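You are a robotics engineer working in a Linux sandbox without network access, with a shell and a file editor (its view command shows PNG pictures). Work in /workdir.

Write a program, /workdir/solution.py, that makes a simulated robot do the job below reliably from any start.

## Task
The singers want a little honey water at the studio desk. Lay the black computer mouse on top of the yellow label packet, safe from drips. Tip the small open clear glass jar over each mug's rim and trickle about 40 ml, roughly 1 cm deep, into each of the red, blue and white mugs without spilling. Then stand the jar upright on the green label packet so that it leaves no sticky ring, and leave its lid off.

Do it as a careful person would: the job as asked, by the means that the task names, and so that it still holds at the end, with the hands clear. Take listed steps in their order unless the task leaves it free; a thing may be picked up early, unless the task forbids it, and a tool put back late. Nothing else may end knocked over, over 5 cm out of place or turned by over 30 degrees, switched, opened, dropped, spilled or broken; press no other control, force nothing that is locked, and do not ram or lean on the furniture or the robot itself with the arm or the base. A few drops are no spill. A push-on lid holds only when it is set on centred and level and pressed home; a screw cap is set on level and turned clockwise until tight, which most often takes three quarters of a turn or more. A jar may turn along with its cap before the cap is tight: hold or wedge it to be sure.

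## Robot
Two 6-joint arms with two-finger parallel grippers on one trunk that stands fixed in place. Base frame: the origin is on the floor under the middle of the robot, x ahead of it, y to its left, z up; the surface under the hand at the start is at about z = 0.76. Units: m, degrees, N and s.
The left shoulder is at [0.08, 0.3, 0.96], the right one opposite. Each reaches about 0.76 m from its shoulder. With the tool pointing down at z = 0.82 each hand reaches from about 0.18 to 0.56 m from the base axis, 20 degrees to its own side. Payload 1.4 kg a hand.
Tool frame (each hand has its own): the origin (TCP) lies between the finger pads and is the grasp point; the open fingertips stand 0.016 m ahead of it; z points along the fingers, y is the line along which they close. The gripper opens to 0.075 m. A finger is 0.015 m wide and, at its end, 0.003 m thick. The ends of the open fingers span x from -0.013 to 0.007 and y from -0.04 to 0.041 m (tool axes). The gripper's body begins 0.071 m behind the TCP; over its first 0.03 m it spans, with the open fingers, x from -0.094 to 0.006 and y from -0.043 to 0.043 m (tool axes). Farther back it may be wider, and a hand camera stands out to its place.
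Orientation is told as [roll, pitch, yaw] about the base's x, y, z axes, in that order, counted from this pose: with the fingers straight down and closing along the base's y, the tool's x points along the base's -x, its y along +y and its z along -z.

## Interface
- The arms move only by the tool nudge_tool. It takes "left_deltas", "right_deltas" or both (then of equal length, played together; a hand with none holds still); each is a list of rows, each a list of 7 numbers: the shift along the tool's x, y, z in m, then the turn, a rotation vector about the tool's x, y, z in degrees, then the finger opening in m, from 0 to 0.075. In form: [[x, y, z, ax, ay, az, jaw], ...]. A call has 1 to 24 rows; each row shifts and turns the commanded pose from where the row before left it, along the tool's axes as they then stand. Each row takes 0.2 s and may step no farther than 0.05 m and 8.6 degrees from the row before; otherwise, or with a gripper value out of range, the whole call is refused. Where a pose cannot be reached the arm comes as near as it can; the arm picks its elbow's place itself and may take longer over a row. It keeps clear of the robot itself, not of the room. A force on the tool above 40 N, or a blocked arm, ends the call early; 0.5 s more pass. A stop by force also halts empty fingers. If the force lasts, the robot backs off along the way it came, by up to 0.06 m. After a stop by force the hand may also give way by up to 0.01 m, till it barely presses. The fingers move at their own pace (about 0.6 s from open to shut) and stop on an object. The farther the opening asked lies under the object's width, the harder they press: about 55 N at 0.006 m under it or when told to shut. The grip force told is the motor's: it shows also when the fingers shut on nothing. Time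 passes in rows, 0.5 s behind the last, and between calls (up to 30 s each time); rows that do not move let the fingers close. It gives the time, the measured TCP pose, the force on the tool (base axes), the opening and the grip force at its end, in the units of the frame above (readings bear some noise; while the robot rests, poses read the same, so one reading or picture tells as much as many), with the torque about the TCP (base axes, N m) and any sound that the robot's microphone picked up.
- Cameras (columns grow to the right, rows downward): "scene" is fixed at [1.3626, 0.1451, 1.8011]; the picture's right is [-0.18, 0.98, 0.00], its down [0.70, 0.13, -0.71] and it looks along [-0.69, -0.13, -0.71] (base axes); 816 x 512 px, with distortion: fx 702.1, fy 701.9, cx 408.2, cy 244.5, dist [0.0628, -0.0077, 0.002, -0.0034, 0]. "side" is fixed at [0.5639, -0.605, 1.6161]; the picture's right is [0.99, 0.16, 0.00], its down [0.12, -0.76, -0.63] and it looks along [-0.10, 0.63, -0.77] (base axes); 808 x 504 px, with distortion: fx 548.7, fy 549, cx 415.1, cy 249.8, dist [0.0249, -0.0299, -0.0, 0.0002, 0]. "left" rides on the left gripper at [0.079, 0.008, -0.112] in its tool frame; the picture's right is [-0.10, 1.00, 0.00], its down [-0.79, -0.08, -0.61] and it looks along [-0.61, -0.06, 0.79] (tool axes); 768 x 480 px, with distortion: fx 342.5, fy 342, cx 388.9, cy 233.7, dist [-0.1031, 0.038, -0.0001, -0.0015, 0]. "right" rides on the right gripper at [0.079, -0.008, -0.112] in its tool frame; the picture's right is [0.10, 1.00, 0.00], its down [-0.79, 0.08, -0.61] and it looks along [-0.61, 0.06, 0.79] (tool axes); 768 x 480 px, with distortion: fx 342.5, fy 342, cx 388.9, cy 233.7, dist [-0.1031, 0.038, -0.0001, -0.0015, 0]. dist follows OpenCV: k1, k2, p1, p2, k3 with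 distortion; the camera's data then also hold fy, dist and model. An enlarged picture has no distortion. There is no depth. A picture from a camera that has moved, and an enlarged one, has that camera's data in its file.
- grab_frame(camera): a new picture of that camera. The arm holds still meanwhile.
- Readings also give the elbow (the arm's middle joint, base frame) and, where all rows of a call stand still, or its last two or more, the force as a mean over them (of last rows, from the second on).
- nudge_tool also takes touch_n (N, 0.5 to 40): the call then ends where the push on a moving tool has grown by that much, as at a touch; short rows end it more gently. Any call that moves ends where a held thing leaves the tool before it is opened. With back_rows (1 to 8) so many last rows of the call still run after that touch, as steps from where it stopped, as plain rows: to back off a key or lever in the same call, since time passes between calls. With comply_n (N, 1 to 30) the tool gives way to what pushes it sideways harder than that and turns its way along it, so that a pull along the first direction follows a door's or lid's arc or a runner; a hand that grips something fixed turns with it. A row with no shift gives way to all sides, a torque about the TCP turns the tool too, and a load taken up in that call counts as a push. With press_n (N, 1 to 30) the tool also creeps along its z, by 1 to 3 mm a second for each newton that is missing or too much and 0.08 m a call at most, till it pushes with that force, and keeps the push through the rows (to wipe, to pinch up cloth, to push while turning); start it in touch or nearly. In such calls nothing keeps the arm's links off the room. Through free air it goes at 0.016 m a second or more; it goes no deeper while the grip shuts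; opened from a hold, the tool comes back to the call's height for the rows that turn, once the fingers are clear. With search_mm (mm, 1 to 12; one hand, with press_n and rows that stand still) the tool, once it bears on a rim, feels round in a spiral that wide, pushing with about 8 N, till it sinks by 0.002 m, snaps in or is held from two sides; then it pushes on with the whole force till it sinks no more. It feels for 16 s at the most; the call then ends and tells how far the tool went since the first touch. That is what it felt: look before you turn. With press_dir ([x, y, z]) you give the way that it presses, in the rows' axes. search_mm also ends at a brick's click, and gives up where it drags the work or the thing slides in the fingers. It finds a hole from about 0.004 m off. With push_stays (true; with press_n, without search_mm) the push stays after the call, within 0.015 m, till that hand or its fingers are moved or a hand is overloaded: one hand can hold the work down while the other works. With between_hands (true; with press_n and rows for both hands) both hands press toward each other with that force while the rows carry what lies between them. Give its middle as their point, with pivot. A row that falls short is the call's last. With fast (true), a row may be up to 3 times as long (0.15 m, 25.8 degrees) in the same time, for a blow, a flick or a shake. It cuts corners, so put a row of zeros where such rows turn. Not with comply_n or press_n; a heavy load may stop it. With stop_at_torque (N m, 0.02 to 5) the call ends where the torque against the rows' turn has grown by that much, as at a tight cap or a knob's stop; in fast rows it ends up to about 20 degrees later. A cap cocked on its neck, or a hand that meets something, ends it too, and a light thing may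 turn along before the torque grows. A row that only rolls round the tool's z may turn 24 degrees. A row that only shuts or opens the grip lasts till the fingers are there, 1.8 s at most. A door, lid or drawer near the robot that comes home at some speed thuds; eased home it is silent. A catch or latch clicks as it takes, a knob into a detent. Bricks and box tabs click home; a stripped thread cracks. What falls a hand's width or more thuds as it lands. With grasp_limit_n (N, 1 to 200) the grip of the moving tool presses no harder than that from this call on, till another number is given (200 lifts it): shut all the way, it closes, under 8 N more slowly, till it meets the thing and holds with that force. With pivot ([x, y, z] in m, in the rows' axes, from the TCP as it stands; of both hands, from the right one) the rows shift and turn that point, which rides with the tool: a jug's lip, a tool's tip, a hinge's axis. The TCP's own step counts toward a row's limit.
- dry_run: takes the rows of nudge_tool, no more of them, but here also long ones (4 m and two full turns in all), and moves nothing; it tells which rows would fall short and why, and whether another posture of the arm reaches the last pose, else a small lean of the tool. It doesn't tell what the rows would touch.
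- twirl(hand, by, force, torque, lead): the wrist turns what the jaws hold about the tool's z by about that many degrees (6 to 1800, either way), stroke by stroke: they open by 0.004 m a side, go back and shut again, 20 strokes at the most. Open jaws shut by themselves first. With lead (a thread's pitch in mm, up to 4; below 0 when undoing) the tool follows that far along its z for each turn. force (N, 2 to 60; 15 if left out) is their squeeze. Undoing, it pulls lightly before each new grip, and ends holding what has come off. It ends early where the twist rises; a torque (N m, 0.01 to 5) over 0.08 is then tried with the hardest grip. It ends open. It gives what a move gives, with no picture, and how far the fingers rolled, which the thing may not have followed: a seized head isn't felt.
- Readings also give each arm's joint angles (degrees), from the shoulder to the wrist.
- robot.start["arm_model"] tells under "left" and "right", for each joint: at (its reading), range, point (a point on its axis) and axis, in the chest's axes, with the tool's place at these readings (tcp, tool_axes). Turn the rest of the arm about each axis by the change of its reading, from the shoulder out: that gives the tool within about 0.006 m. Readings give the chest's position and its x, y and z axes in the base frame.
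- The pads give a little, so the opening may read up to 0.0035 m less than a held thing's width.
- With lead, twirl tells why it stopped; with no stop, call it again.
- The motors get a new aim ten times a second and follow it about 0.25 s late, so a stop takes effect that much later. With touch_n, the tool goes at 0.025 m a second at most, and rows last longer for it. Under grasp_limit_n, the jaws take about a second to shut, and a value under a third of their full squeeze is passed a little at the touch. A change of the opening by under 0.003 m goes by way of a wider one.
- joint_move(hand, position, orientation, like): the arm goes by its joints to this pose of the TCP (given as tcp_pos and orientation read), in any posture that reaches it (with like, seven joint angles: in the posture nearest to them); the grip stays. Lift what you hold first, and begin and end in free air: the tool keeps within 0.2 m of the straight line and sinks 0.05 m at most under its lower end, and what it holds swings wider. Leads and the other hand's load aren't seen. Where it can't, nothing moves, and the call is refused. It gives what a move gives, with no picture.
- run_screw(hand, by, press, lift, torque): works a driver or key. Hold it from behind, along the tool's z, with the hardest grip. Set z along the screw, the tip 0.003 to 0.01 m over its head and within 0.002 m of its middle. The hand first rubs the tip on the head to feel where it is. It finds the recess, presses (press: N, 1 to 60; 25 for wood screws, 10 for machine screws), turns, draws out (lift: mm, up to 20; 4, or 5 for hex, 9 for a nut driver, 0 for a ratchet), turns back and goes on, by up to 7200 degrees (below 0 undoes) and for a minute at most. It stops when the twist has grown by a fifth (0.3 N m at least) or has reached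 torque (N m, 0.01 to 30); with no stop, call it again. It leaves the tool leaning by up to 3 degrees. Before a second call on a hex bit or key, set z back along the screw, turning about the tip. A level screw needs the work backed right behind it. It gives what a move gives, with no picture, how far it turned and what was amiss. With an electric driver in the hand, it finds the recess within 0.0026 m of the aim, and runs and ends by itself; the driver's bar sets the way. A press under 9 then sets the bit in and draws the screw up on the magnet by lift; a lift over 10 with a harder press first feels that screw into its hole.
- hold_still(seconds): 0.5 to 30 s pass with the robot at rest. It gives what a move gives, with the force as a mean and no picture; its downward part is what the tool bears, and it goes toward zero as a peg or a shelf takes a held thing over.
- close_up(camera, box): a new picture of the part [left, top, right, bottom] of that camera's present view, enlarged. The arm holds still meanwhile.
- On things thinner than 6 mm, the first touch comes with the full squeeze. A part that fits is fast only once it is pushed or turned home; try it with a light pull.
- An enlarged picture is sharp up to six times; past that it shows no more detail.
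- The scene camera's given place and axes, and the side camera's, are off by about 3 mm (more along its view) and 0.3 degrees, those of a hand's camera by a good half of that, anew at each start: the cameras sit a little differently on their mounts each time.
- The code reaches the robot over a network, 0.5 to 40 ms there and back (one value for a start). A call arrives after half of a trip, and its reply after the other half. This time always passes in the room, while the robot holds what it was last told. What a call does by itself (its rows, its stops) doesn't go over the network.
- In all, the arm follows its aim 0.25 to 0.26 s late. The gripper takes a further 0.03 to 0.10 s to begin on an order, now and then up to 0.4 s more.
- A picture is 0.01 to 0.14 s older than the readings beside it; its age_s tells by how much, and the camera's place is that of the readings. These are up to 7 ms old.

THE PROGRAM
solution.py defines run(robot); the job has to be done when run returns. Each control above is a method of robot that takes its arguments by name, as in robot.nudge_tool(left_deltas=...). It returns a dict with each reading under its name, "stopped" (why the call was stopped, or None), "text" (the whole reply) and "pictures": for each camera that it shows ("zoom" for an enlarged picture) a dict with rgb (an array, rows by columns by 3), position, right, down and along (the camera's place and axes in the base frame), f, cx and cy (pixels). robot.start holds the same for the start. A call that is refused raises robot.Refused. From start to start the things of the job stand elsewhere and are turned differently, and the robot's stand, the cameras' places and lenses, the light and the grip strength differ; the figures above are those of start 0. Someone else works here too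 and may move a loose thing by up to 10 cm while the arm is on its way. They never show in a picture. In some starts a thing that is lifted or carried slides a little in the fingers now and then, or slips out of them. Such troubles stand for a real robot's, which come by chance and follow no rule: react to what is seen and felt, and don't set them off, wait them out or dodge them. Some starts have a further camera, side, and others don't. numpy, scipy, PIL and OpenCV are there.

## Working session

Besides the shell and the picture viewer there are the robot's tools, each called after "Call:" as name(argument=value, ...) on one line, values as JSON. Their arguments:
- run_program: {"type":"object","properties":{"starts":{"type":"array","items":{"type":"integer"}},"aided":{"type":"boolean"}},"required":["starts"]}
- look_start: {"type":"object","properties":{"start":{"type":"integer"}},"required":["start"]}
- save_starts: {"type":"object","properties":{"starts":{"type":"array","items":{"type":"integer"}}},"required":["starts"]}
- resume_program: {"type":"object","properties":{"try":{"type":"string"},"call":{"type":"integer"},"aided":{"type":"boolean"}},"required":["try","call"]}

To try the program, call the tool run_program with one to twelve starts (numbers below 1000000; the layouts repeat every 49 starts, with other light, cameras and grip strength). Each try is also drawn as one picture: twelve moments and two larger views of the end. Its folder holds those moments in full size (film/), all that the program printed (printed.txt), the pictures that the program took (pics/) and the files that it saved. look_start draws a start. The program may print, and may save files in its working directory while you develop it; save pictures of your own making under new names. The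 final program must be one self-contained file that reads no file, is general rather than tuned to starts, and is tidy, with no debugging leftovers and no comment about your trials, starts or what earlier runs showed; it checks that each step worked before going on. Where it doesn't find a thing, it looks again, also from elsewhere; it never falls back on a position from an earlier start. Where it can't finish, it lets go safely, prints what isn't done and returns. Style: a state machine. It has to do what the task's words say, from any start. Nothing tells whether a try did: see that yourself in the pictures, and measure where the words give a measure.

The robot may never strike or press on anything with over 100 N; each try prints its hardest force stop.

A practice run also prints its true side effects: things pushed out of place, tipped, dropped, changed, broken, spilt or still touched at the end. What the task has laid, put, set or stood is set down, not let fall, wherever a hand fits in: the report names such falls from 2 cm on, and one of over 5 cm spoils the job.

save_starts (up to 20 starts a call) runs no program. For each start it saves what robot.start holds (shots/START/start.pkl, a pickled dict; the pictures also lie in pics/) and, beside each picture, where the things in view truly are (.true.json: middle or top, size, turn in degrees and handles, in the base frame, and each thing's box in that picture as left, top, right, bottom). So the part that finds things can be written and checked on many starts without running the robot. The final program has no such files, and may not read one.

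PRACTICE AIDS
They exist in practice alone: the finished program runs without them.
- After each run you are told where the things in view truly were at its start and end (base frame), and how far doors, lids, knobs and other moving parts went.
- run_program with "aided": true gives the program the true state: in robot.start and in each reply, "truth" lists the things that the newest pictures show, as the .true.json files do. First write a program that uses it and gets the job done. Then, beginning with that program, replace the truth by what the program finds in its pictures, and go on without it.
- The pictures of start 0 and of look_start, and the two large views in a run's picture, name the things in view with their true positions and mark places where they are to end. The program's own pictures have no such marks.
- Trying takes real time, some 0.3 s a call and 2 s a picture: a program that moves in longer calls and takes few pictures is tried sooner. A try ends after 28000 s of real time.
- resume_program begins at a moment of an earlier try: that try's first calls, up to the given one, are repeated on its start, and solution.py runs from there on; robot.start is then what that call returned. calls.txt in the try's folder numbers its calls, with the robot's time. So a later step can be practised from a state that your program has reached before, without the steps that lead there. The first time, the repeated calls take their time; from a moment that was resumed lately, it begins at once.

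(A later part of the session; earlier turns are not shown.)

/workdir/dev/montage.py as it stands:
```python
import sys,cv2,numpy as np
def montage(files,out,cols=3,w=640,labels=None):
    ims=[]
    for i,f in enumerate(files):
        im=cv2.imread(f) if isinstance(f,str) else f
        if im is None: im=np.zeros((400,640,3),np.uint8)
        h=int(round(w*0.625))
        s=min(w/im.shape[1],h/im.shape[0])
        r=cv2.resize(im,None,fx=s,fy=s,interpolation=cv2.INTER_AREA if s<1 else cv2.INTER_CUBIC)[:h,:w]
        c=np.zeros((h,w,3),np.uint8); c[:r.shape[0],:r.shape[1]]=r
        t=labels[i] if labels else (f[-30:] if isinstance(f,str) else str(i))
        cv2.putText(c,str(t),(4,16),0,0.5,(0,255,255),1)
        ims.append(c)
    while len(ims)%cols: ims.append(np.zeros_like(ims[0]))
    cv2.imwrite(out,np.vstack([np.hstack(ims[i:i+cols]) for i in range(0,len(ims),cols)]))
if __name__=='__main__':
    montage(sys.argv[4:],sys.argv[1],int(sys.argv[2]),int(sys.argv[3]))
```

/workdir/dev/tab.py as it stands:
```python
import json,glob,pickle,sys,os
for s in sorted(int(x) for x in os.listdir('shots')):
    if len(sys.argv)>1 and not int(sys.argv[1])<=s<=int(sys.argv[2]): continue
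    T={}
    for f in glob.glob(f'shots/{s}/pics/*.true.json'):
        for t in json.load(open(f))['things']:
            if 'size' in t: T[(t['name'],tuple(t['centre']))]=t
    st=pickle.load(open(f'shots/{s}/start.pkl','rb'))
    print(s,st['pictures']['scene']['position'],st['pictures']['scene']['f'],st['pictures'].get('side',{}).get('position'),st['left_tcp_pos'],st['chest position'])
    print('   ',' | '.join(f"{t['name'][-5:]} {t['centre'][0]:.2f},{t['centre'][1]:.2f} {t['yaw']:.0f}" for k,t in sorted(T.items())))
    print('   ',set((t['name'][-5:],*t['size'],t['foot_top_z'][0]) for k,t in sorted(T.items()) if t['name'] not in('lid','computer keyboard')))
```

View /workdir/out/m1.png

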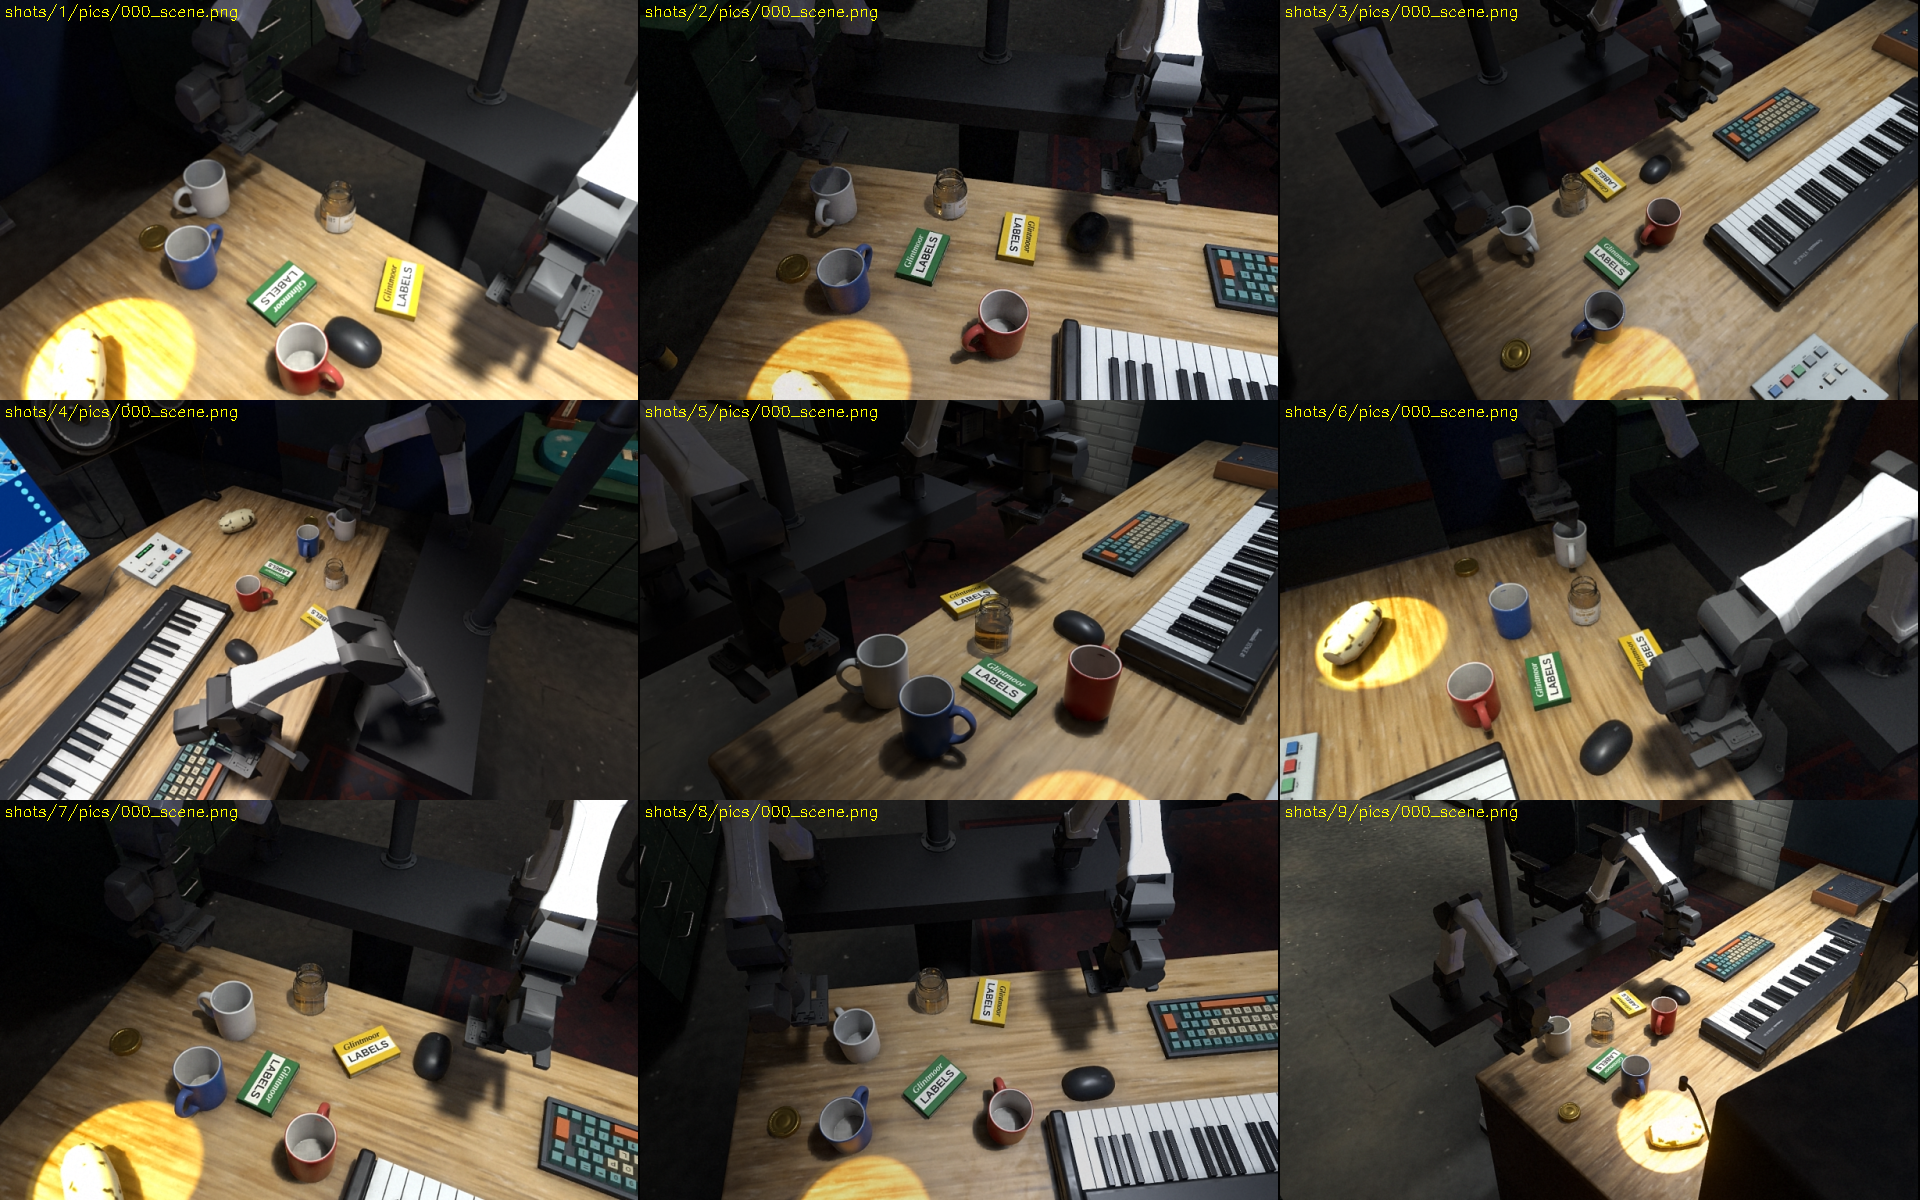

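View /workdir/out/m2.png

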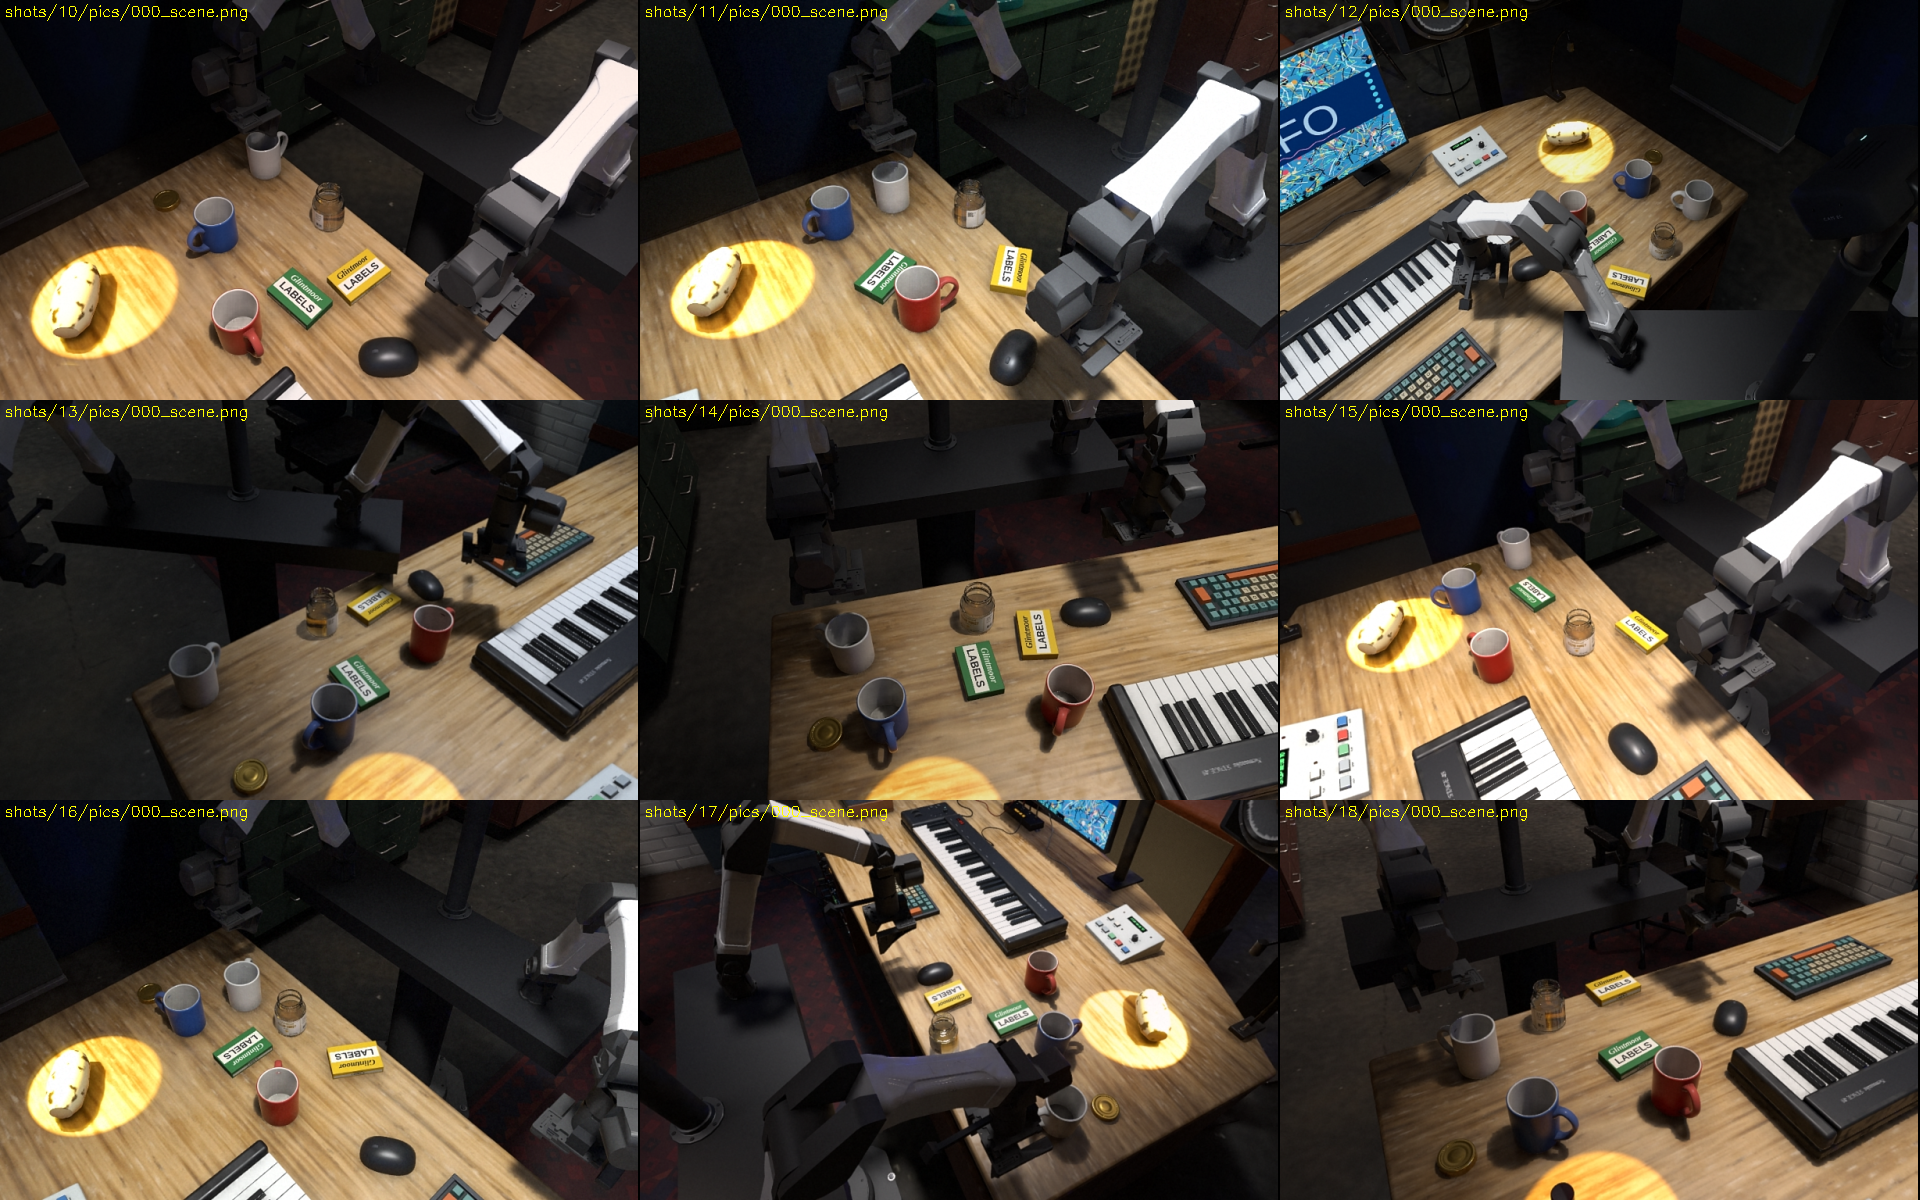

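Call:
save_starts(starts=[20,21,22,23,24,25,26,27,28,29,30,31,32,33,34,35,49,50,61,62])

```text
shots/20: start.pkl, pics/000_scene.true.json, pics/000_right.true.json, pics/000_left.true.json, pics/000_side.true.json
shots/21: start.pkl, pics/000_scene.true.json, pics/000_right.true.json, pics/000_left.true.json, pics/000_side.true.json
shots/22: start.pkl, pics/000_scene.true.json, pics/000_right.true.json, pics/000_left.true.json, pics/000_side.true.json
shots/23: start.pkl, pics/000_scene.true.json, pics/000_right.true.json, pics/000_left.true.json, pics/000_side.true.json
shots/24: start.pkl, pics/000_scene.true.json, pics/000_right.true.json, pics/000_left.true.json, pics/000_side.true.json
shots/25: start.pkl, pics/000_scene.true.json, pics/000_right.true.json, pics/000_left.true.json, pics/000_side.true.json
shots/26: start.pkl, pics/000_scene.true.json, pics/000_right.true.json, pics/000_left.true.json, pics/000_side.true.json
shots/27: start.pkl, pics/000_scene.true.json, pics/000_right.true.json, pics/000_left.true.json, pics/000_side.true.json
shots/28: start.pkl, pics/000_scene.true.json, pics/000_right.true.json, pics/000_left.true.json, pics/000_side.true.json
shots/29: start.pkl, pics/000_scene.true.json, pics/000_right.true.json, pics/000_left.true.json, pics/000_side.true.json
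shots/30: start.pkl, pics/000_scene.true.json, pics/000_right.true.json, pics/000_left.true.json, pics/000_side.true.json
shots/31: start.pkl, pics/000_scene.true.json, pics/000_right.true.json, pics/000_left.true.json, pics/000_side.true.json
shots/32: start.pkl, pics/000_scene.true.json, pics/000_right.true.json, pics/000_left.true.json, pics/000_side.true.json
shots/33: start.pkl, pics/000_scene.true.json, pics/000_right.true.json, pics/000_left.true.json, pics/000_side.true.json
shots/34: start.pkl, pics/000_scene.true.json, pics/000_right.true.json, pics/000_left.true.json, pics/000_side.true.json
shots/35: start.pkl, pics/000_scene.true.json, pics/000_right.true.json, pics/000_left.true.json, pics/000_side.true.json
shots/49: start.pkl, pics/000_scene.true.json, pics/000_right.true.json, pics/000_left.true.json, pics/000_side.true.json
shots/50: start.pkl, pics/000_scene.true.json, pics/000_right.true.json, pics/000_left.true.json, pics/000_side.true.json
shots/61: start.pkl, pics/000_scene.true.json, pics/000_right.true.json, pics/000_left.true.json, pics/000_side.true.json
shots/62: start.pkl, pics/000_scene.true.json, pics/000_right.true.json, pics/000_left.true.json, pics/000_side.true.json
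```

```bash
cd /workdir; python3 dev/tab.py 20 100 | grep -v "{("; python3 dev/tab.py | grep "{(" | sort | uniq -c; python3 dev/montage.py out/m1.png 4 480 $(for i in 20 21 22 23 24 25 26 27 28 29 30 31 32 33 34 35 49 50 61 62; do echo shots/$i/pics/000_scene.png; done)
```

```text
20 [0.8362 0.5482 1.4702] 621.4 [ 0.94   -0.635   1.4292] [0.3944, 0.2982, 0.8887] [-0.0002, -0.0001, 0.96]
    board 0.54,0.53 -90 | mouse 0.52,0.22 -95 | y jar 0.42,-0.11 72 | acket 0.47,0.03 47 | acket 0.60,-0.13 -110 | lid 0.65,-0.40 -90 | mug 0.54,-0.37 -168 | mug 0.64,0.02 -174 | mug 0.72,-0.20 -93
21 [ 0.9639 -0.8545  1.7114] 702.1 [ 0.0454 -0.609   1.2762] [0.3981, 0.3018, 0.8851] [0.0001, 0.0, 0.9602]
    board 0.58,0.63 -90 | mouse 0.66,0.29 117 | y jar 0.57,-0.02 -67 | acket 0.51,0.13 174 | acket 0.70,-0.02 177 | lid 0.70,-0.30 -90 | mug 0.53,-0.25 -109 | mug 0.66,0.10 -31 | mug 0.78,-0.16 -46
22 [0.695  0.5082 1.6735] 594.3 [ 0.9925 -0.0133  1.6735] [0.398, 0.2999, 0.8858] [-0.0, 0.0001, 0.96]
    board 0.54,0.63 -90 | mouse 0.44,0.34 -128 | y jar 0.55,0.12 59 | acket 0.40,0.12 153 | acket 0.59,-0.01 0 | lid 0.65,-0.30 -90 | mug 0.44,-0.29 -159 | mug 0.65,-0.12 104 | mug 0.69,0.11 153
23 [0.695  0.7745 1.5453] 631.8 [ 0.9099 -0.3371  1.6434] [0.3246, 0.5402, 0.8875] [-0.0, 0.0, 0.9598]
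    board 0.48,0.63 -90 | mouse 0.56,0.29 97 | y jar 0.39,0.02 41 | acket 0.38,0.15 -90 | acket 0.55,0.04 -104 | lid 0.60,-0.30 -90 | mug 0.42,-0.30 179 | mug 0.67,-0.13 89 | mug 0.69,0.04 39
24 [ 0.975  -0.2292  1.6808] 531.9 [ 0.0945 -1.1129  1.4376] [0.395, 0.303, 0.8921] [-0.0, 0.0, 0.96]
    board 0.54,0.53 -90 | mouse 0.41,0.15 0 | y jar 0.46,-0.15 -36 | acket 0.41,0.04 -174 | acket 0.70,-0.07 35 | lid 0.65,-0.40 -90 | mug 0.48,-0.30 -172 | mug 0.55,0.07 87 | mug 0.70,-0.24 46
25 [0.9506 0.2038 1.6459] 702.1 [ 1.4068 -0.3519  2.2341] [0.3988, 0.2975, 0.8847] [0.0, 0.0, 0.96]
    board 0.54,0.53 -90 | mouse 0.53,0.16 -172 | y jar 0.44,-0.14 -3 | acket 0.41,0.05 -73 | acket 0.60,-0.14 -3 | lid 0.65,-0.40 -90 | mug 0.47,-0.29 -176 | mug 0.59,-0.03 179 | mug 0.74,-0.16 -3
26 [0.9614 0.1901 1.6161] 596.7 [ 1.2975 -0.3993  1.6977] [0.3972, 0.2997, 0.8856] [-0.0, 0.0001, 0.9601]
    mouse 0.56,0.28 142 | y jar 0.45,0.05 117 | acket 0.39,0.19 82 | acket 0.59,0.04 0 | lid 0.65,-0.25 -90 | mug 0.46,-0.25 -143 | mug 0.60,-0.13 -180 | mug 0.71,0.11 -86
27 [0.9376 0.2877 1.5824] 635.8 [ 0.9196 -0.4268  1.5114] [0.3956, 0.301, 0.8885] [0.0, 0.0002, 0.96]
    mouse 0.53,0.22 -47 | y jar 0.36,0.03 47 | acket 0.36,0.16 -174 | acket 0.48,0.05 169 | lid 0.60,-0.30 -90 | mug 0.43,-0.18 -16 | mug 0.62,-0.05 -11 | mug 0.62,-0.18 53
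28 [ 1.0722 -0.2993  1.425 ] 584.8 [0.9772 0.4583 1.4111] [0.3977, 0.3032, 0.8854] [-0.0001, -0.0001, 0.9602]
    board 0.54,0.63 -90 | mouse 0.57,0.23 -177 | y jar 0.55,0.09 75 | acket 0.40,0.09 111 | acket 0.55,-0.04 -103 | lid 0.65,-0.30 -90 | mug 0.41,-0.10 162 | mug 0.70,0.09 3 | mug 0.72,-0.07 -80
29 [1.0058 0.4053 1.5141] 702.1 [ 1.0162 -0.3363  1.5781] [0.3976, 0.3002, 0.8864] [-0.0, -0.0001, 0.9599]
    board 0.54,0.53 -90 | mouse 0.50,0.19 98 | y jar 0.42,-0.15 107 | acket 0.42,0.04 -112 | acket 0.53,-0.03 -82 | lid 0.65,-0.40 -90 | mug 0.48,-0.29 -170 | mug 0.65,0.01 168 | mug 0.69,-0.25 2
30 [1.025  0.2274 1.5537] 601.5 [0.4139 0.5916 1.5537] [0.3974, 0.301, 0.886] [-0.0002, 0.0001, 0.9599]
    board 0.54,0.58 -90 | mouse 0.62,0.23 21 | y jar 0.41,-0.11 -135 | acket 0.45,0.11 152 | acket 0.61,-0.06 22 | lid 0.65,-0.35 -90 | mug 0.52,-0.35 13 | mug 0.61,0.06 15 | mug 0.62,-0.22 -165
31 [ 1.1004 -0.4845  1.4398] 619.2 [ 1.4455 -0.7216  2.1161] [0.398, 0.3029, 0.8847] [-0.0, 0.0002, 0.96]
    board 0.54,0.53 -90 | mouse 0.57,0.25 138 | y jar 0.41,-0.16 92 | acket 0.45,0.03 12 | acket 0.61,-0.20 -85 | lid 0.65,-0.40 -90 | mug 0.45,-0.37 140 | mug 0.66,-0.01 12 | mug 0.72,-0.16 -77
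32 [ 0.93   -0.2536  1.7001] 563.7 [-0.0096 -0.754   1.1459] [0.3968, 0.3023, 0.885] [0.0001, -0.0001, 0.96]
    board 0.54,0.53 -90 | mouse 0.56,0.25 -38 | y jar 0.40,-0.10 -94 | acket 0.46,0.06 179 | acket 0.66,-0.14 93 | lid 0.65,-0.40 -90 | mug 0.45,-0.24 58 | mug 0.62,0.06 102 | mug 0.67,-0.29 89
33 [0.9704 0.3152 1.6318] 702.1 [ 0.9607 -0.3495  1.6082] [0.3981, 0.2987, 0.8857] [0.0001, 0.0002, 0.9599]
    board 0.54,0.58 -90 | mouse 0.54,0.28 -152 | y jar 0.52,-0.06 15 | acket 0.41,0.10 98 | acket 0.71,-0.01 15 | lid 0.65,-0.35 -90 | mug 0.47,-0.26 20 | mug 0.53,0.10 -81 | mug 0.73,-0.19 -96
34 [ 1.0169 -0.8301  1.7473] 702.1 [0.8521 0.5246 1.6054] [0.3961, 0.2978, 0.8872] [-0.0001, -0.0, 0.9602]
    board 0.58,0.53 -90 | mouse 0.60,0.10 -80 | y jar 0.56,-0.05 173 | acket 0.44,-0.01 107 | acket 0.69,-0.11 -19 | lid 0.70,-0.40 -90 | mug 0.54,-0.21 11 | mug 0.72,0.00 0 | mug 0.73,-0.24 107
35 [0.8597 0.388  1.6135] 553.7 [ 0.0696 -0.3519  1.6135] [0.3959, 0.2976, 0.8864] [-0.0001, 0.0002, 0.96]
    board 0.54,0.58 -90 | mouse 0.57,0.28 -10 | y jar 0.46,-0.02 -54 | acket 0.40,0.11 -12 | acket 0.68,-0.06 165 | lid 0.65,-0.35 -90 | mug 0.44,-0.21 42 | mug 0.63,-0.17 13 | mug 0.71,0.07 -15
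49 [ 0.7856 -0.6313  1.5059] 555.1 [-0.0059 -0.5638  1.971 ] [0.3982, 0.2986, 0.8857] [0.0, -0.0, 0.9601]
    board 0.54,0.58 -90 | mouse 0.42,0.27 -49 | y jar 0.51,-0.11 4 | acket 0.40,0.06 -94 | acket 0.71,-0.01 -54 | lid 0.65,-0.35 -90 | mug 0.43,-0.28 121 | mug 0.56,0.07 -8 | mug 0.62,-0.24 74
50 [ 1.0411 -0.0764  1.5975] 692.1 [0.7174 0.477  1.5975] [0.3975, 0.297, 0.885] [-0.0, -0.0001, 0.96]
    board 0.54,0.58 -90 | mouse 0.59,0.08 2 | y jar 0.40,-0.09 -176 | acket 0.46,0.09 -158 | acket 0.59,-0.07 -3 | lid 0.65,-0.35 -90 | mug 0.54,-0.33 -12 | mug 0.64,-0.23 -179 | mug 0.68,0.07 92
61 [0.0184 0.035  1.4971] 328.2 [1.0166e+00 1.0000e-03 1.6568e+00] [0.1872, 0.6269, 0.8833] [0.0, 0.0, 0.9599]
    mouse 0.34,0.53 19 | y jar 0.40,0.18 -95 | acket 0.29,0.28 73 | acket 0.41,0.35 131 | mug 0.49,0.44 117 | mug 0.53,0.09 87 | mug 0.61,0.25 97
62 [1.174  0.0367 1.4683] 692.4 [1.0539 0.6737 1.4683] [0.188, 0.6267, 0.8834] [0.0, 0.0, 0.9601]
    mouse 0.16,0.51 122 | y jar 0.34,0.28 -150 | acket 0.25,0.39 -40 | acket 0.48,0.37 41 | mug 0.35,0.52 141 | mug 0.53,0.07 162 | mug 0.62,0.33 -34
     40     {('mouse', 0.066, 0.097, 0.035, 0.76), ('mug', 0.116, 0.078, 0.095, 0.76), ('acket', 0.11, 0.07, 0.02, 0.76), ('y jar', 0.07, 0.07, 0.096, 0.76)}
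```

View /workdir/out/m1.png

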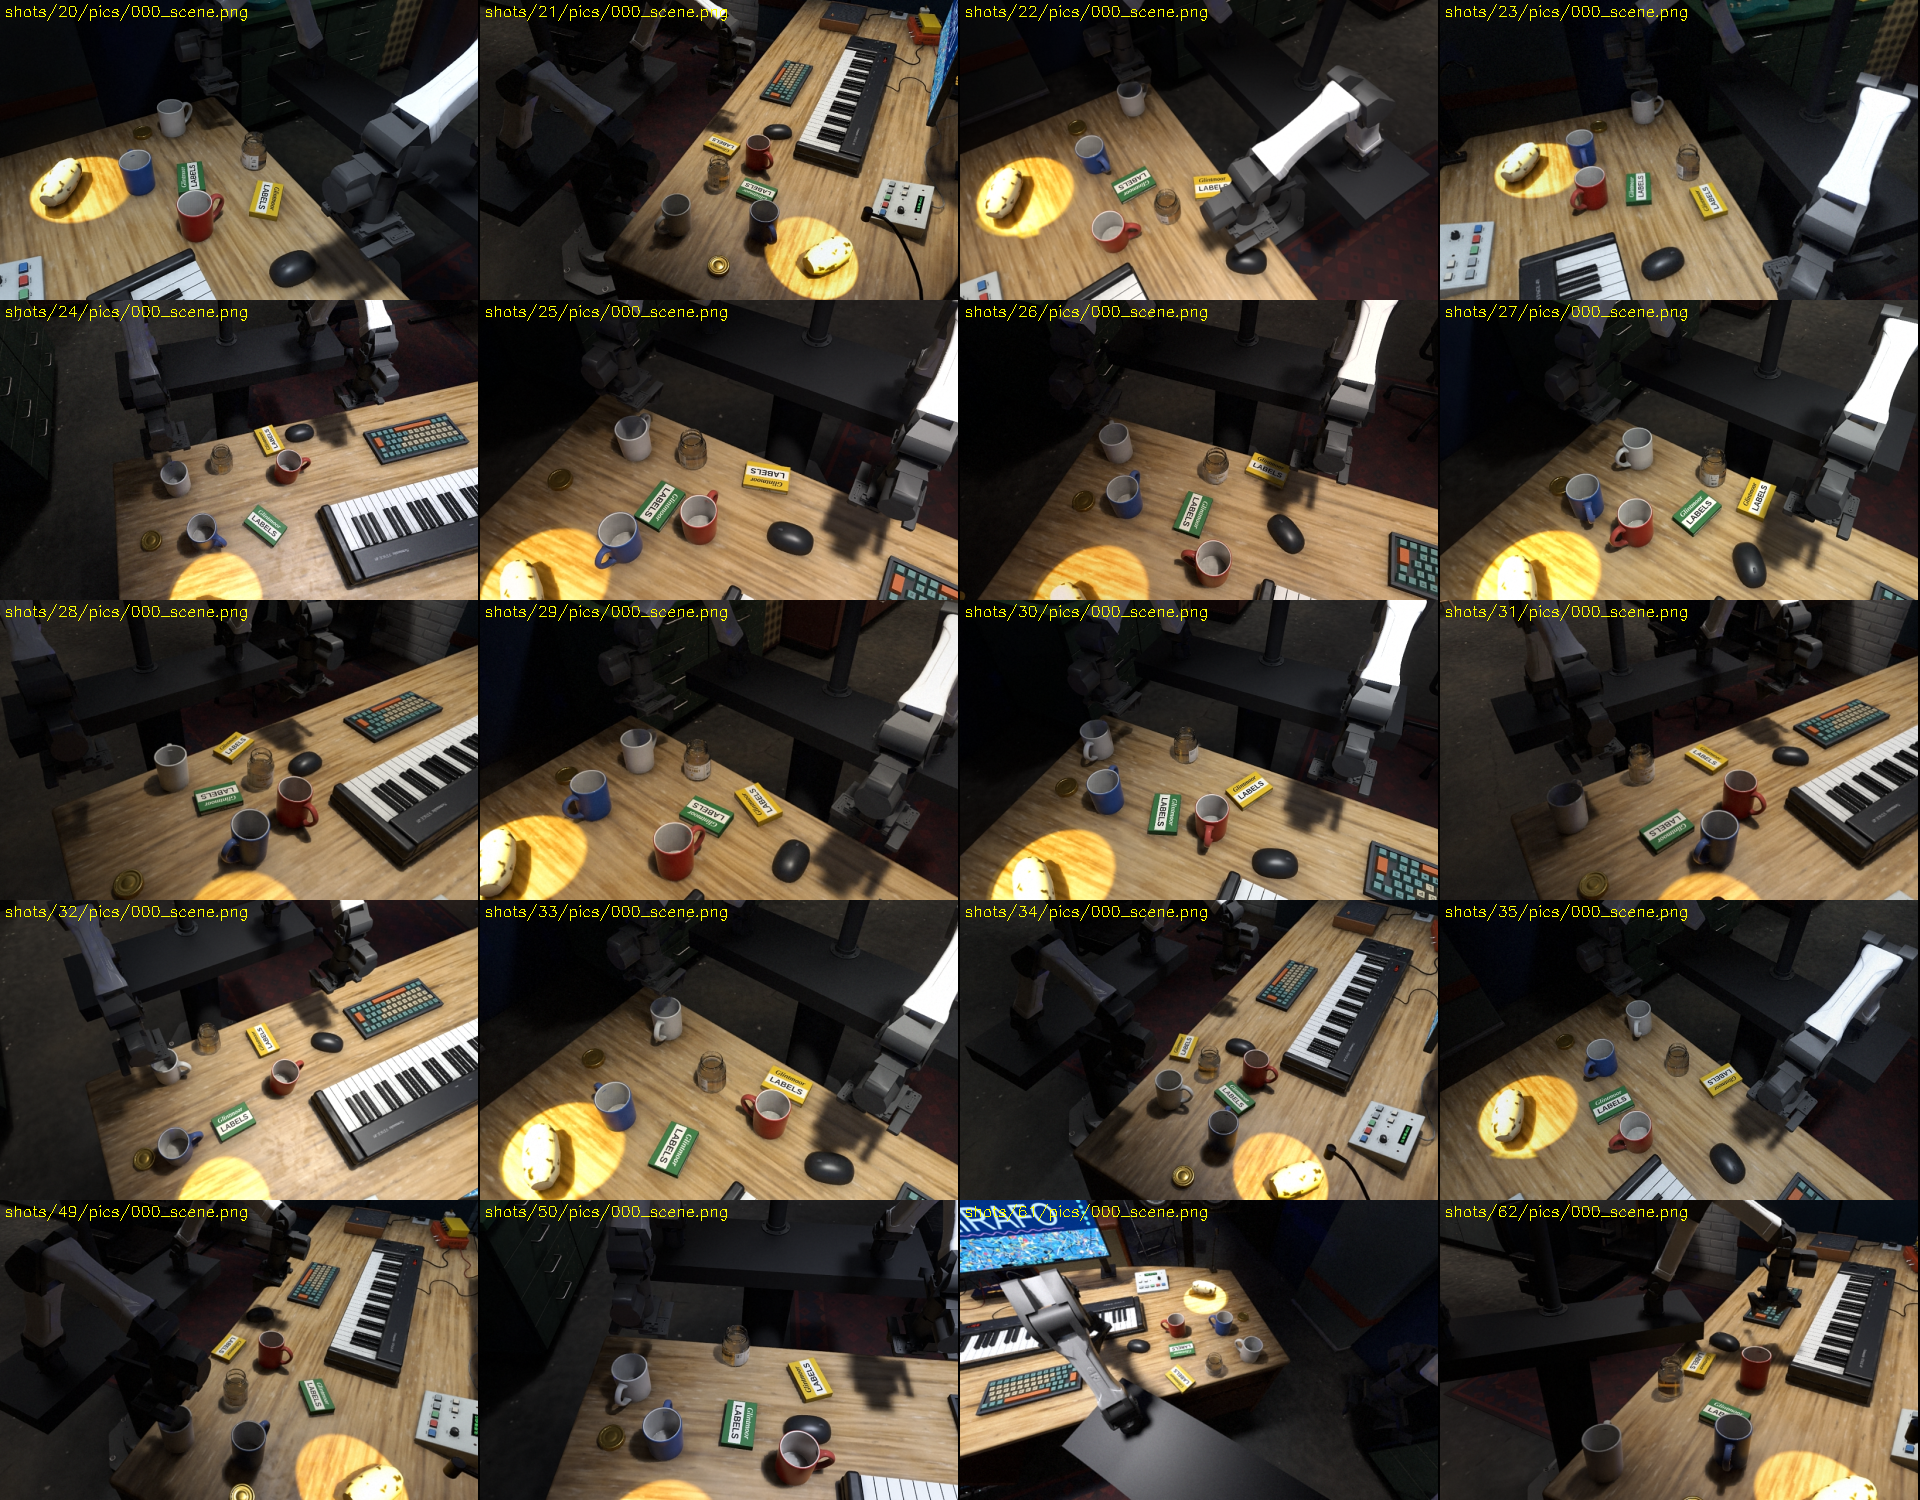

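```bash
cd /workdir; cat > dev/base.py <<'E'
import numpy as np, cv2, pickle, time
from scipy.spatial.transform import Rotation as Rot
DOWN=np.diag([-1.,1.,-1.])
def rot(v): return Rot.from_rotvec(v).as_matrix()
def rotvec(R): return Rot.from_matrix(R).as_rotvec()
def pose(r,h): return np.array(r[h+'_tcp_pos'],float), Rot.from_euler('xyz',r[h+'_orientation'],degrees=True).as_matrix()@DOWN
def toolR(az,phi):
    return rot([0,0,np.radians(az)])@rot([0,-np.radians(90-phi),0])@DOWN
class Rec:
    def __init__(s,robot):
        s._r=robot; s.start=robot.start; s.Refused=robot.Refused; s.log=[('start',{},s._strip(robot.start))]
    def _strip(s,r):
        r=dict(r)
        r['pictures']={c:{**{k:v for k,v in p.items() if k!='rgb'},'jpg':cv2.imencode('.jpg',p['rgb'][...,::-1],[1,97,cv2.IMWRITE_JPEG_SAMPLING_FACTOR,cv2.IMWRITE_JPEG_SAMPLING_FACTOR_444])[1]} for c,p in (r.get('pictures') or {}).items()}
        return r
    def __getattr__(s,n):
        f=getattr(s._r,n)
        def g(**k):
            t=time.time(); r=f(**k); q=s._strip(r); q['wall']=time.time()-t; s.log.append((n,k,q)); return r
        return g
    def save(s): pickle.dump(s.log,open('log.pkl','wb'))
class Mover:
    def __init__(s,robot):
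        s.r=robot; s.cmd={h:pose(robot.start,h) for h in('left','right')}; s.jaw={'left':.075,'right':.075}; s.last=robot.start
    def rows(s,h,p,R,v=0.03,w=6,n=None):
        p0,R0=s.cmd[h]; rv=rotvec(R0.T@R)
        n=n or int(max(1,np.ceil(np.linalg.norm(p-p0)/v),np.ceil(np.degrees(np.linalg.norm(rv))/w)))
        out=[]
        for i in range(n):
            Ri=R0@rot(rv*i/n)
            out.append([*(Ri.T@(p-p0)/n),*np.degrees(rv/n),s.jaw[h]])
        s.cmd[h]=(np.array(p,float),R)
        return [[float(x) for x in r] for r in out]
    def go(s,h,p,R=None,v=0.03,w=6,n=None,**k):
        if R is None: R=s.cmd[h][1]
        rows=s.rows(h,np.array(p,float),R,v,w,n)
        for i in range(0,len(rows),24):
            r=s.r.nudge_tool(**{h+'_deltas':rows[i:i+24]},**k)
        pm,Rm=pose(r,h); s.last=r
        print(h,'t',r['time'],'cmd',np.round(p,4),'err',np.round((pm-p)*1000,1),np.round(np.degrees(rotvec(Rm@R.T)),1),'F',r[h+'_ft_force'],'open',r[h+'_opening'],r[h+'_grasp_force'],r[h+'_joint angles'],r['stopped'],list(r.get('pictures',{})))
        return r
def project(c,P):
    d=np.atleast_2d(P)-c['position']; z=d@c['along']; x=d@c['right']/z; y=d@c['down']/z
    if 'dist' in c and c['dist'] is not None:
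        k1,k2,p1,p2,k3=c['dist']; r2=x*x+y*y; g=1+r2*(k1+r2*(k2+r2*k3))
        x,y=x*g+2*p1*x*y+p2*(r2+2*x*x),y*g+p1*(r2+2*y*y)+2*p2*x*y
    return np.stack([c['f']*x+c['cx'],c.get('fy',c['f'])*y+c['cy']],-1)
def zoom(robot,cam,P,half):
    c=robot.start['pictures'][cam]; u,v=project(c,np.array(P))[0]; s=half*c['f']/((np.array(P)-c['position'])@c['along'])
    H,W=c['rgb'].shape[:2]
    box=[int(max(0,u-s)),int(max(0,v-s)),int(min(W,u+s)),int(min(H,v+s))]
    try: return robot.close_up(camera=cam,box=box)
    except robot.Refused as e: print('refused',e)
E
cat > dev/e1.py <<'E'
def run(robot):
    robot=Rec(robot)
    try: main(robot)
    finally: robot.save()
def main(robot):
    T=robot.start['truth']; print(T)
    T=T if isinstance(T,list) else T['things']
    m=Mover(robot)
    for h in('left','right'):
        r=m.go(h,m.cmd[h][0]+[0,0,.12],DOWN)
    print(r['text'],r.keys())
    r=m.go('right',m.cmd['right'][0]); r=m.go('right',m.cmd['right'][0])
    get=lambda n:[t for t in T if t['name']==n]
    jar=np.array(get('honey jar')[0]['centre']); mouse=np.array(get('computer mouse')[0]['centre'])
    for cam in('scene','side'):
        r=zoom(robot,cam,jar,.07); zoom(robot,cam,mouse,.07); zoom(robot,cam,get('mug')[0]['centre'],.08)
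        zoom(robot,cam,m.cmd['left'][0]+[0,0,.08],.15)
    print(r['text'],{k:v for k,v in r['pictures']['zoom'].items() if k!='rgb'},r['pictures']['zoom']['rgb'].shape)
    az=np.degrees(np.arctan2(jar[1]-.3,jar[0]-.06))
    R=toolR(az,50)
    m.go('left',jar-R[:,2]*.1+[0,0,.1],R); robot.grab_frame(camera='left')
    m.go('left',jar-R[:,2]*.08,R); robot.grab_frame(camera='left')
    for cam in('scene','side'):
        zoom(robot,cam,m.cmd['left'][0]-R[:,2]*.06,.16); robot.grab_frame(camera=cam)
    print(robot.dry_run(left_deltas=[[0,0,.5,0,0,0,.075]]))
E
cat dev/base.py dev/e1.py > solution.py
```

```text
(no output)
```

Call:
run_program(starts=[5], aided=true)

```text
start 5: the program ran to its end; ended at 9 s after 21 calls; force stops 0; side effects: none; picture: runs/003_start5/film.png
truly, at the start (base frame, m): computer mouse middle [0.61, 0.216, 0.777], turned -96.0 degrees; label packet middle [0.392, 0.146, 0.77], turned 74.0 degrees; honey jar middle [0.507, 0.078, 0.808], turned -178.0 degrees; mug middle [0.715, 0.078, 0.807], turned 101.0 degrees; mug middle [0.592, -0.157, 0.807], turned 21.0 degrees; mug middle [0.445, -0.157, 0.807], turned -122.0 degrees; label packet middle [0.59, -0.01, 0.77], turned 0.0 degrees; enter key middle [0.526, 0.494, 0.779], slid to -0.0 (shut 0.0, open 0.002); lid middle [0.65, -0.3, 0.767], turned -90.0 degrees; keyboard g five key middle [0.754, 0.312, 0.8], turned to -0.0 degrees (shut 0.0, open 2.0); keyboard a five key middle [0.754, 0.287, 0.8], turned to -0.0 degrees (shut 0.0, open 2.0); space key middle [0.493, 0.641, 0.779], slid to -0.0 (shut 0.0, open 0.002); computer keyboard middle [0.535, 0.63, 0.772], turned -90.0 degrees; keyboard d five key middle [0.754, 0.387, 0.8], turned to -0.0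 degrees (shut 0.0, open 2.0); keyboard f five key middle [0.763, 0.339, 0.8], turned to -0.0 degrees (shut 0.0, open 2.0); keyboard b five key middle [0.763, 0.26, 0.8], turned to -0.0 degrees (shut 0.0, open 2.0)
truly, at the end (base frame, m): computer mouse middle [0.61, 0.216, 0.777], turned -96.0 degrees; label packet middle [0.392, 0.146, 0.77], turned 74.0 degrees; honey jar middle [0.507, 0.078, 0.808], turned -178.0 degrees; mug middle [0.715, 0.078, 0.807], turned 101.0 degrees; mug middle [0.592, -0.157, 0.807], turned 21.0 degrees; mug middle [0.445, -0.157, 0.807], turned -122.0 degrees; label packet middle [0.59, -0.01, 0.77], turned 0.0 degrees; lid middle [0.65, -0.3, 0.767], turned -90.0 degrees; keyboard c six key middle [0.768, 0.237, 0.8], turned to -0.0 degrees (shut 0.0, open 2.0); keyboard b five key middle [0.763, 0.26, 0.8], turned to -0.0 degrees (shut 0.0, open 2.0); keyboard a five key middle [0.754, 0.287, 0.8], turned to -0.0 degrees (shut 0.0, open 2.0); keyboard g five key middle [0.754, 0.312, 0.8], turned to -0.0 degrees (shut 0.0, open 2.0); keyboard a sharp five key middle [0.794, 0.275, 0.808], turned to -0.0 degrees (shut 0.0, open 2.0); keyboard f five key middle [0.763, 0.339, 0.8], turned to -0.0 degrees (shut 0.0, open 2.0); keyboard g sharp five key middle [0.794, 0.3, 0.808], turned to -0.0 degrees (shut 0.0, open 2.0); keyboard e five key middle [0.763, 0.36, 0.8], turned to -0.0 degrees (shut 0.0, open 2.0)
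truly, parts that move: enter key slides from 0 (shut) to 2 (open) mm: -0 at the start, -0 to -0 on the way, -0 at the end; keyboard g five key turns from 0 (shut) to 2 (open) degrees: -0 at the start, -0 to -0 on the way, -0 at the end; keyboard a five key turns from 0 (shut) to 2 (open) degrees: -0 at the start, -0 to -0 on the way, -0 at the end; space key slides from 0 (shut) to 2 (open) mm: -0 at the start, -0 to -0 on the way, -0 at the end; keyboard d five key turns from 0 (shut) to 2 (open) degrees: -0 at the start, -0 to -0 on the way, -0 at the end; keyboard f five key turns from 0 (shut) to 2 (open) degrees: -0 at the start, -0 to -0 on the way, -0 at the end; keyboard b five key turns from 0 (shut) to 2 (open) degrees: -0 at the start, -0 to -0 on the way, -0 at the end; keyboard e five key turns from 0 (shut) to 2 (open) degrees: -0 at the start, -0 to -0 on the way, -0 at the end
'centre': [0.715, 0.078, 0.807], 'size': [0.116, 0.078, 0.095], 'yaw': 101.0, 'tilt': 0, 'foot_top_z': [0.76, 0.855], 'handles': [[0.705, 0.13, 0.815]]}, {'name': 'mug', 'centre': [0.592, -0.157, 0.807], 'size': [0.116, 0.078, 0.095], 'yaw': 21.0, 'tilt': 0, 'foot_top_z': [0.76, 0.855], 'handles': [[0.642, -0.137, 0.815]]}, {'name': 'mug', 'centre': [0.445, -0.157, 0.807], 'size': [0.116, 0.078, 0.095], 'yaw': -122.0, 'tilt': 0, 'foot_top_z': [0.76, 0.855], 'handles': [[0.417, -0.202, 0.815]]}, {'name': 'label packet', 'centre': [0.59, -0.01, 0.77], 'size': [0.11, 0.07, 0.02], 'yaw': 0.0, 'tilt': 0, 'foot_top_z': [0.76, 0.78]}, {'name': 'lid', 'centre': [0.65, -0.3, 0.767], 'size': [0.06, 0.059, 0.014], 'yaw': -90.0, 'tilt': 0, 'foot_top_z': [0.76, 0.774]}, {'name': 'keyboard c six key', 'centre': [0.768, 0.237, 0.8], 'handles': [[0.723, 0.237, 0.807]], 'moves': 'turns', 'axis': [0.0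, -1.0, 0.0], 'pivot': [0.915, 0.25, 0.797], 'now': -0.0, 'shut_open': [0.0, 2.0]}, {'name': 'keyboard b five key', 'centre': [0.763, 0.26, 0.8], 'handles': [[0.723, 0.262, 0.807]], 'moves': 'turns', 'axis': [0.0, -1.0, 0.0], 'pivot': [0.915, 0.275, 0.797], 'now': -0.0, 'shut_open': [0.0, 2.0]}, {'name': 'keyboard a five key', 'centre': [0.754, 0.287, 0.8], 'handles': [[0.723, 0.287, 0.807]], 'moves': 'turns', 'axis': [0.0, -1.0, 0.0], 'pivot': [0.915, 0.3, 0.797], 'now': -0.0, 'shut_open': [0.0, 2.0]}, {'name': 'keyboard g five key', 'centre': [0.754, 0.312, 0.8], 'handles': [[0.723, 0.312, 0.807]], 'moves': 'turns', 'axis': [0.0, -1.0, 0.0], 'pivot': [0.915, 0.325, 0.797], 'now': -0.0, 'shut_open': [0.0, 2.0]}, {'name': 'keyboard a sharp five key', 'centre': [0.794, 0.275, 0.808], 'handles': [[0.777, 0.275, 0.817]], 'moves': 'turns', 'axis': [0.0, -1.0, 0.0], 'pivot': [0.915, 0.275, 0.797], 'now': -0.0, 'shut_open': [0.0, 2.0]}, {'name': 'keyboard f five key', 'centre': [0.763, 0.339, 0.8], 'handles': [[0.723, 0.337, 0.807]], 'moves': 'turns', 'axis': [0.0, -1.0, 0.0], 'pivot': [0.915, 0.35, 0.797], 'now': -0.0, 'shut_open': [0.0, 2.0]}, {'name': 'keyboard g sharp five key', 'centre': [0.794, 0.3, 0.808], 'handles': [[0.777, 0.3, 0.817]], 'moves': 'turns', 'axis': [0.0, -1.0, 0.0], 'pivot': [0.915, 0.3, 0.797], 'now': -0.0, 'shut_open': [0.0, 2.0]}, {'name': 'keyboard e five key', 'centre': [0.763, 0.36, 0.8], 'handles': [[0.723, 0.362, 0.807]], 'moves': 'turns', 'axis': [0.0, -1.0, 0.0], 'pivot': [0.915, 0.375, 0.797], 'now': -0.0, 'shut_open': [0.0, 2.0]}], 'pictures': {}}
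```

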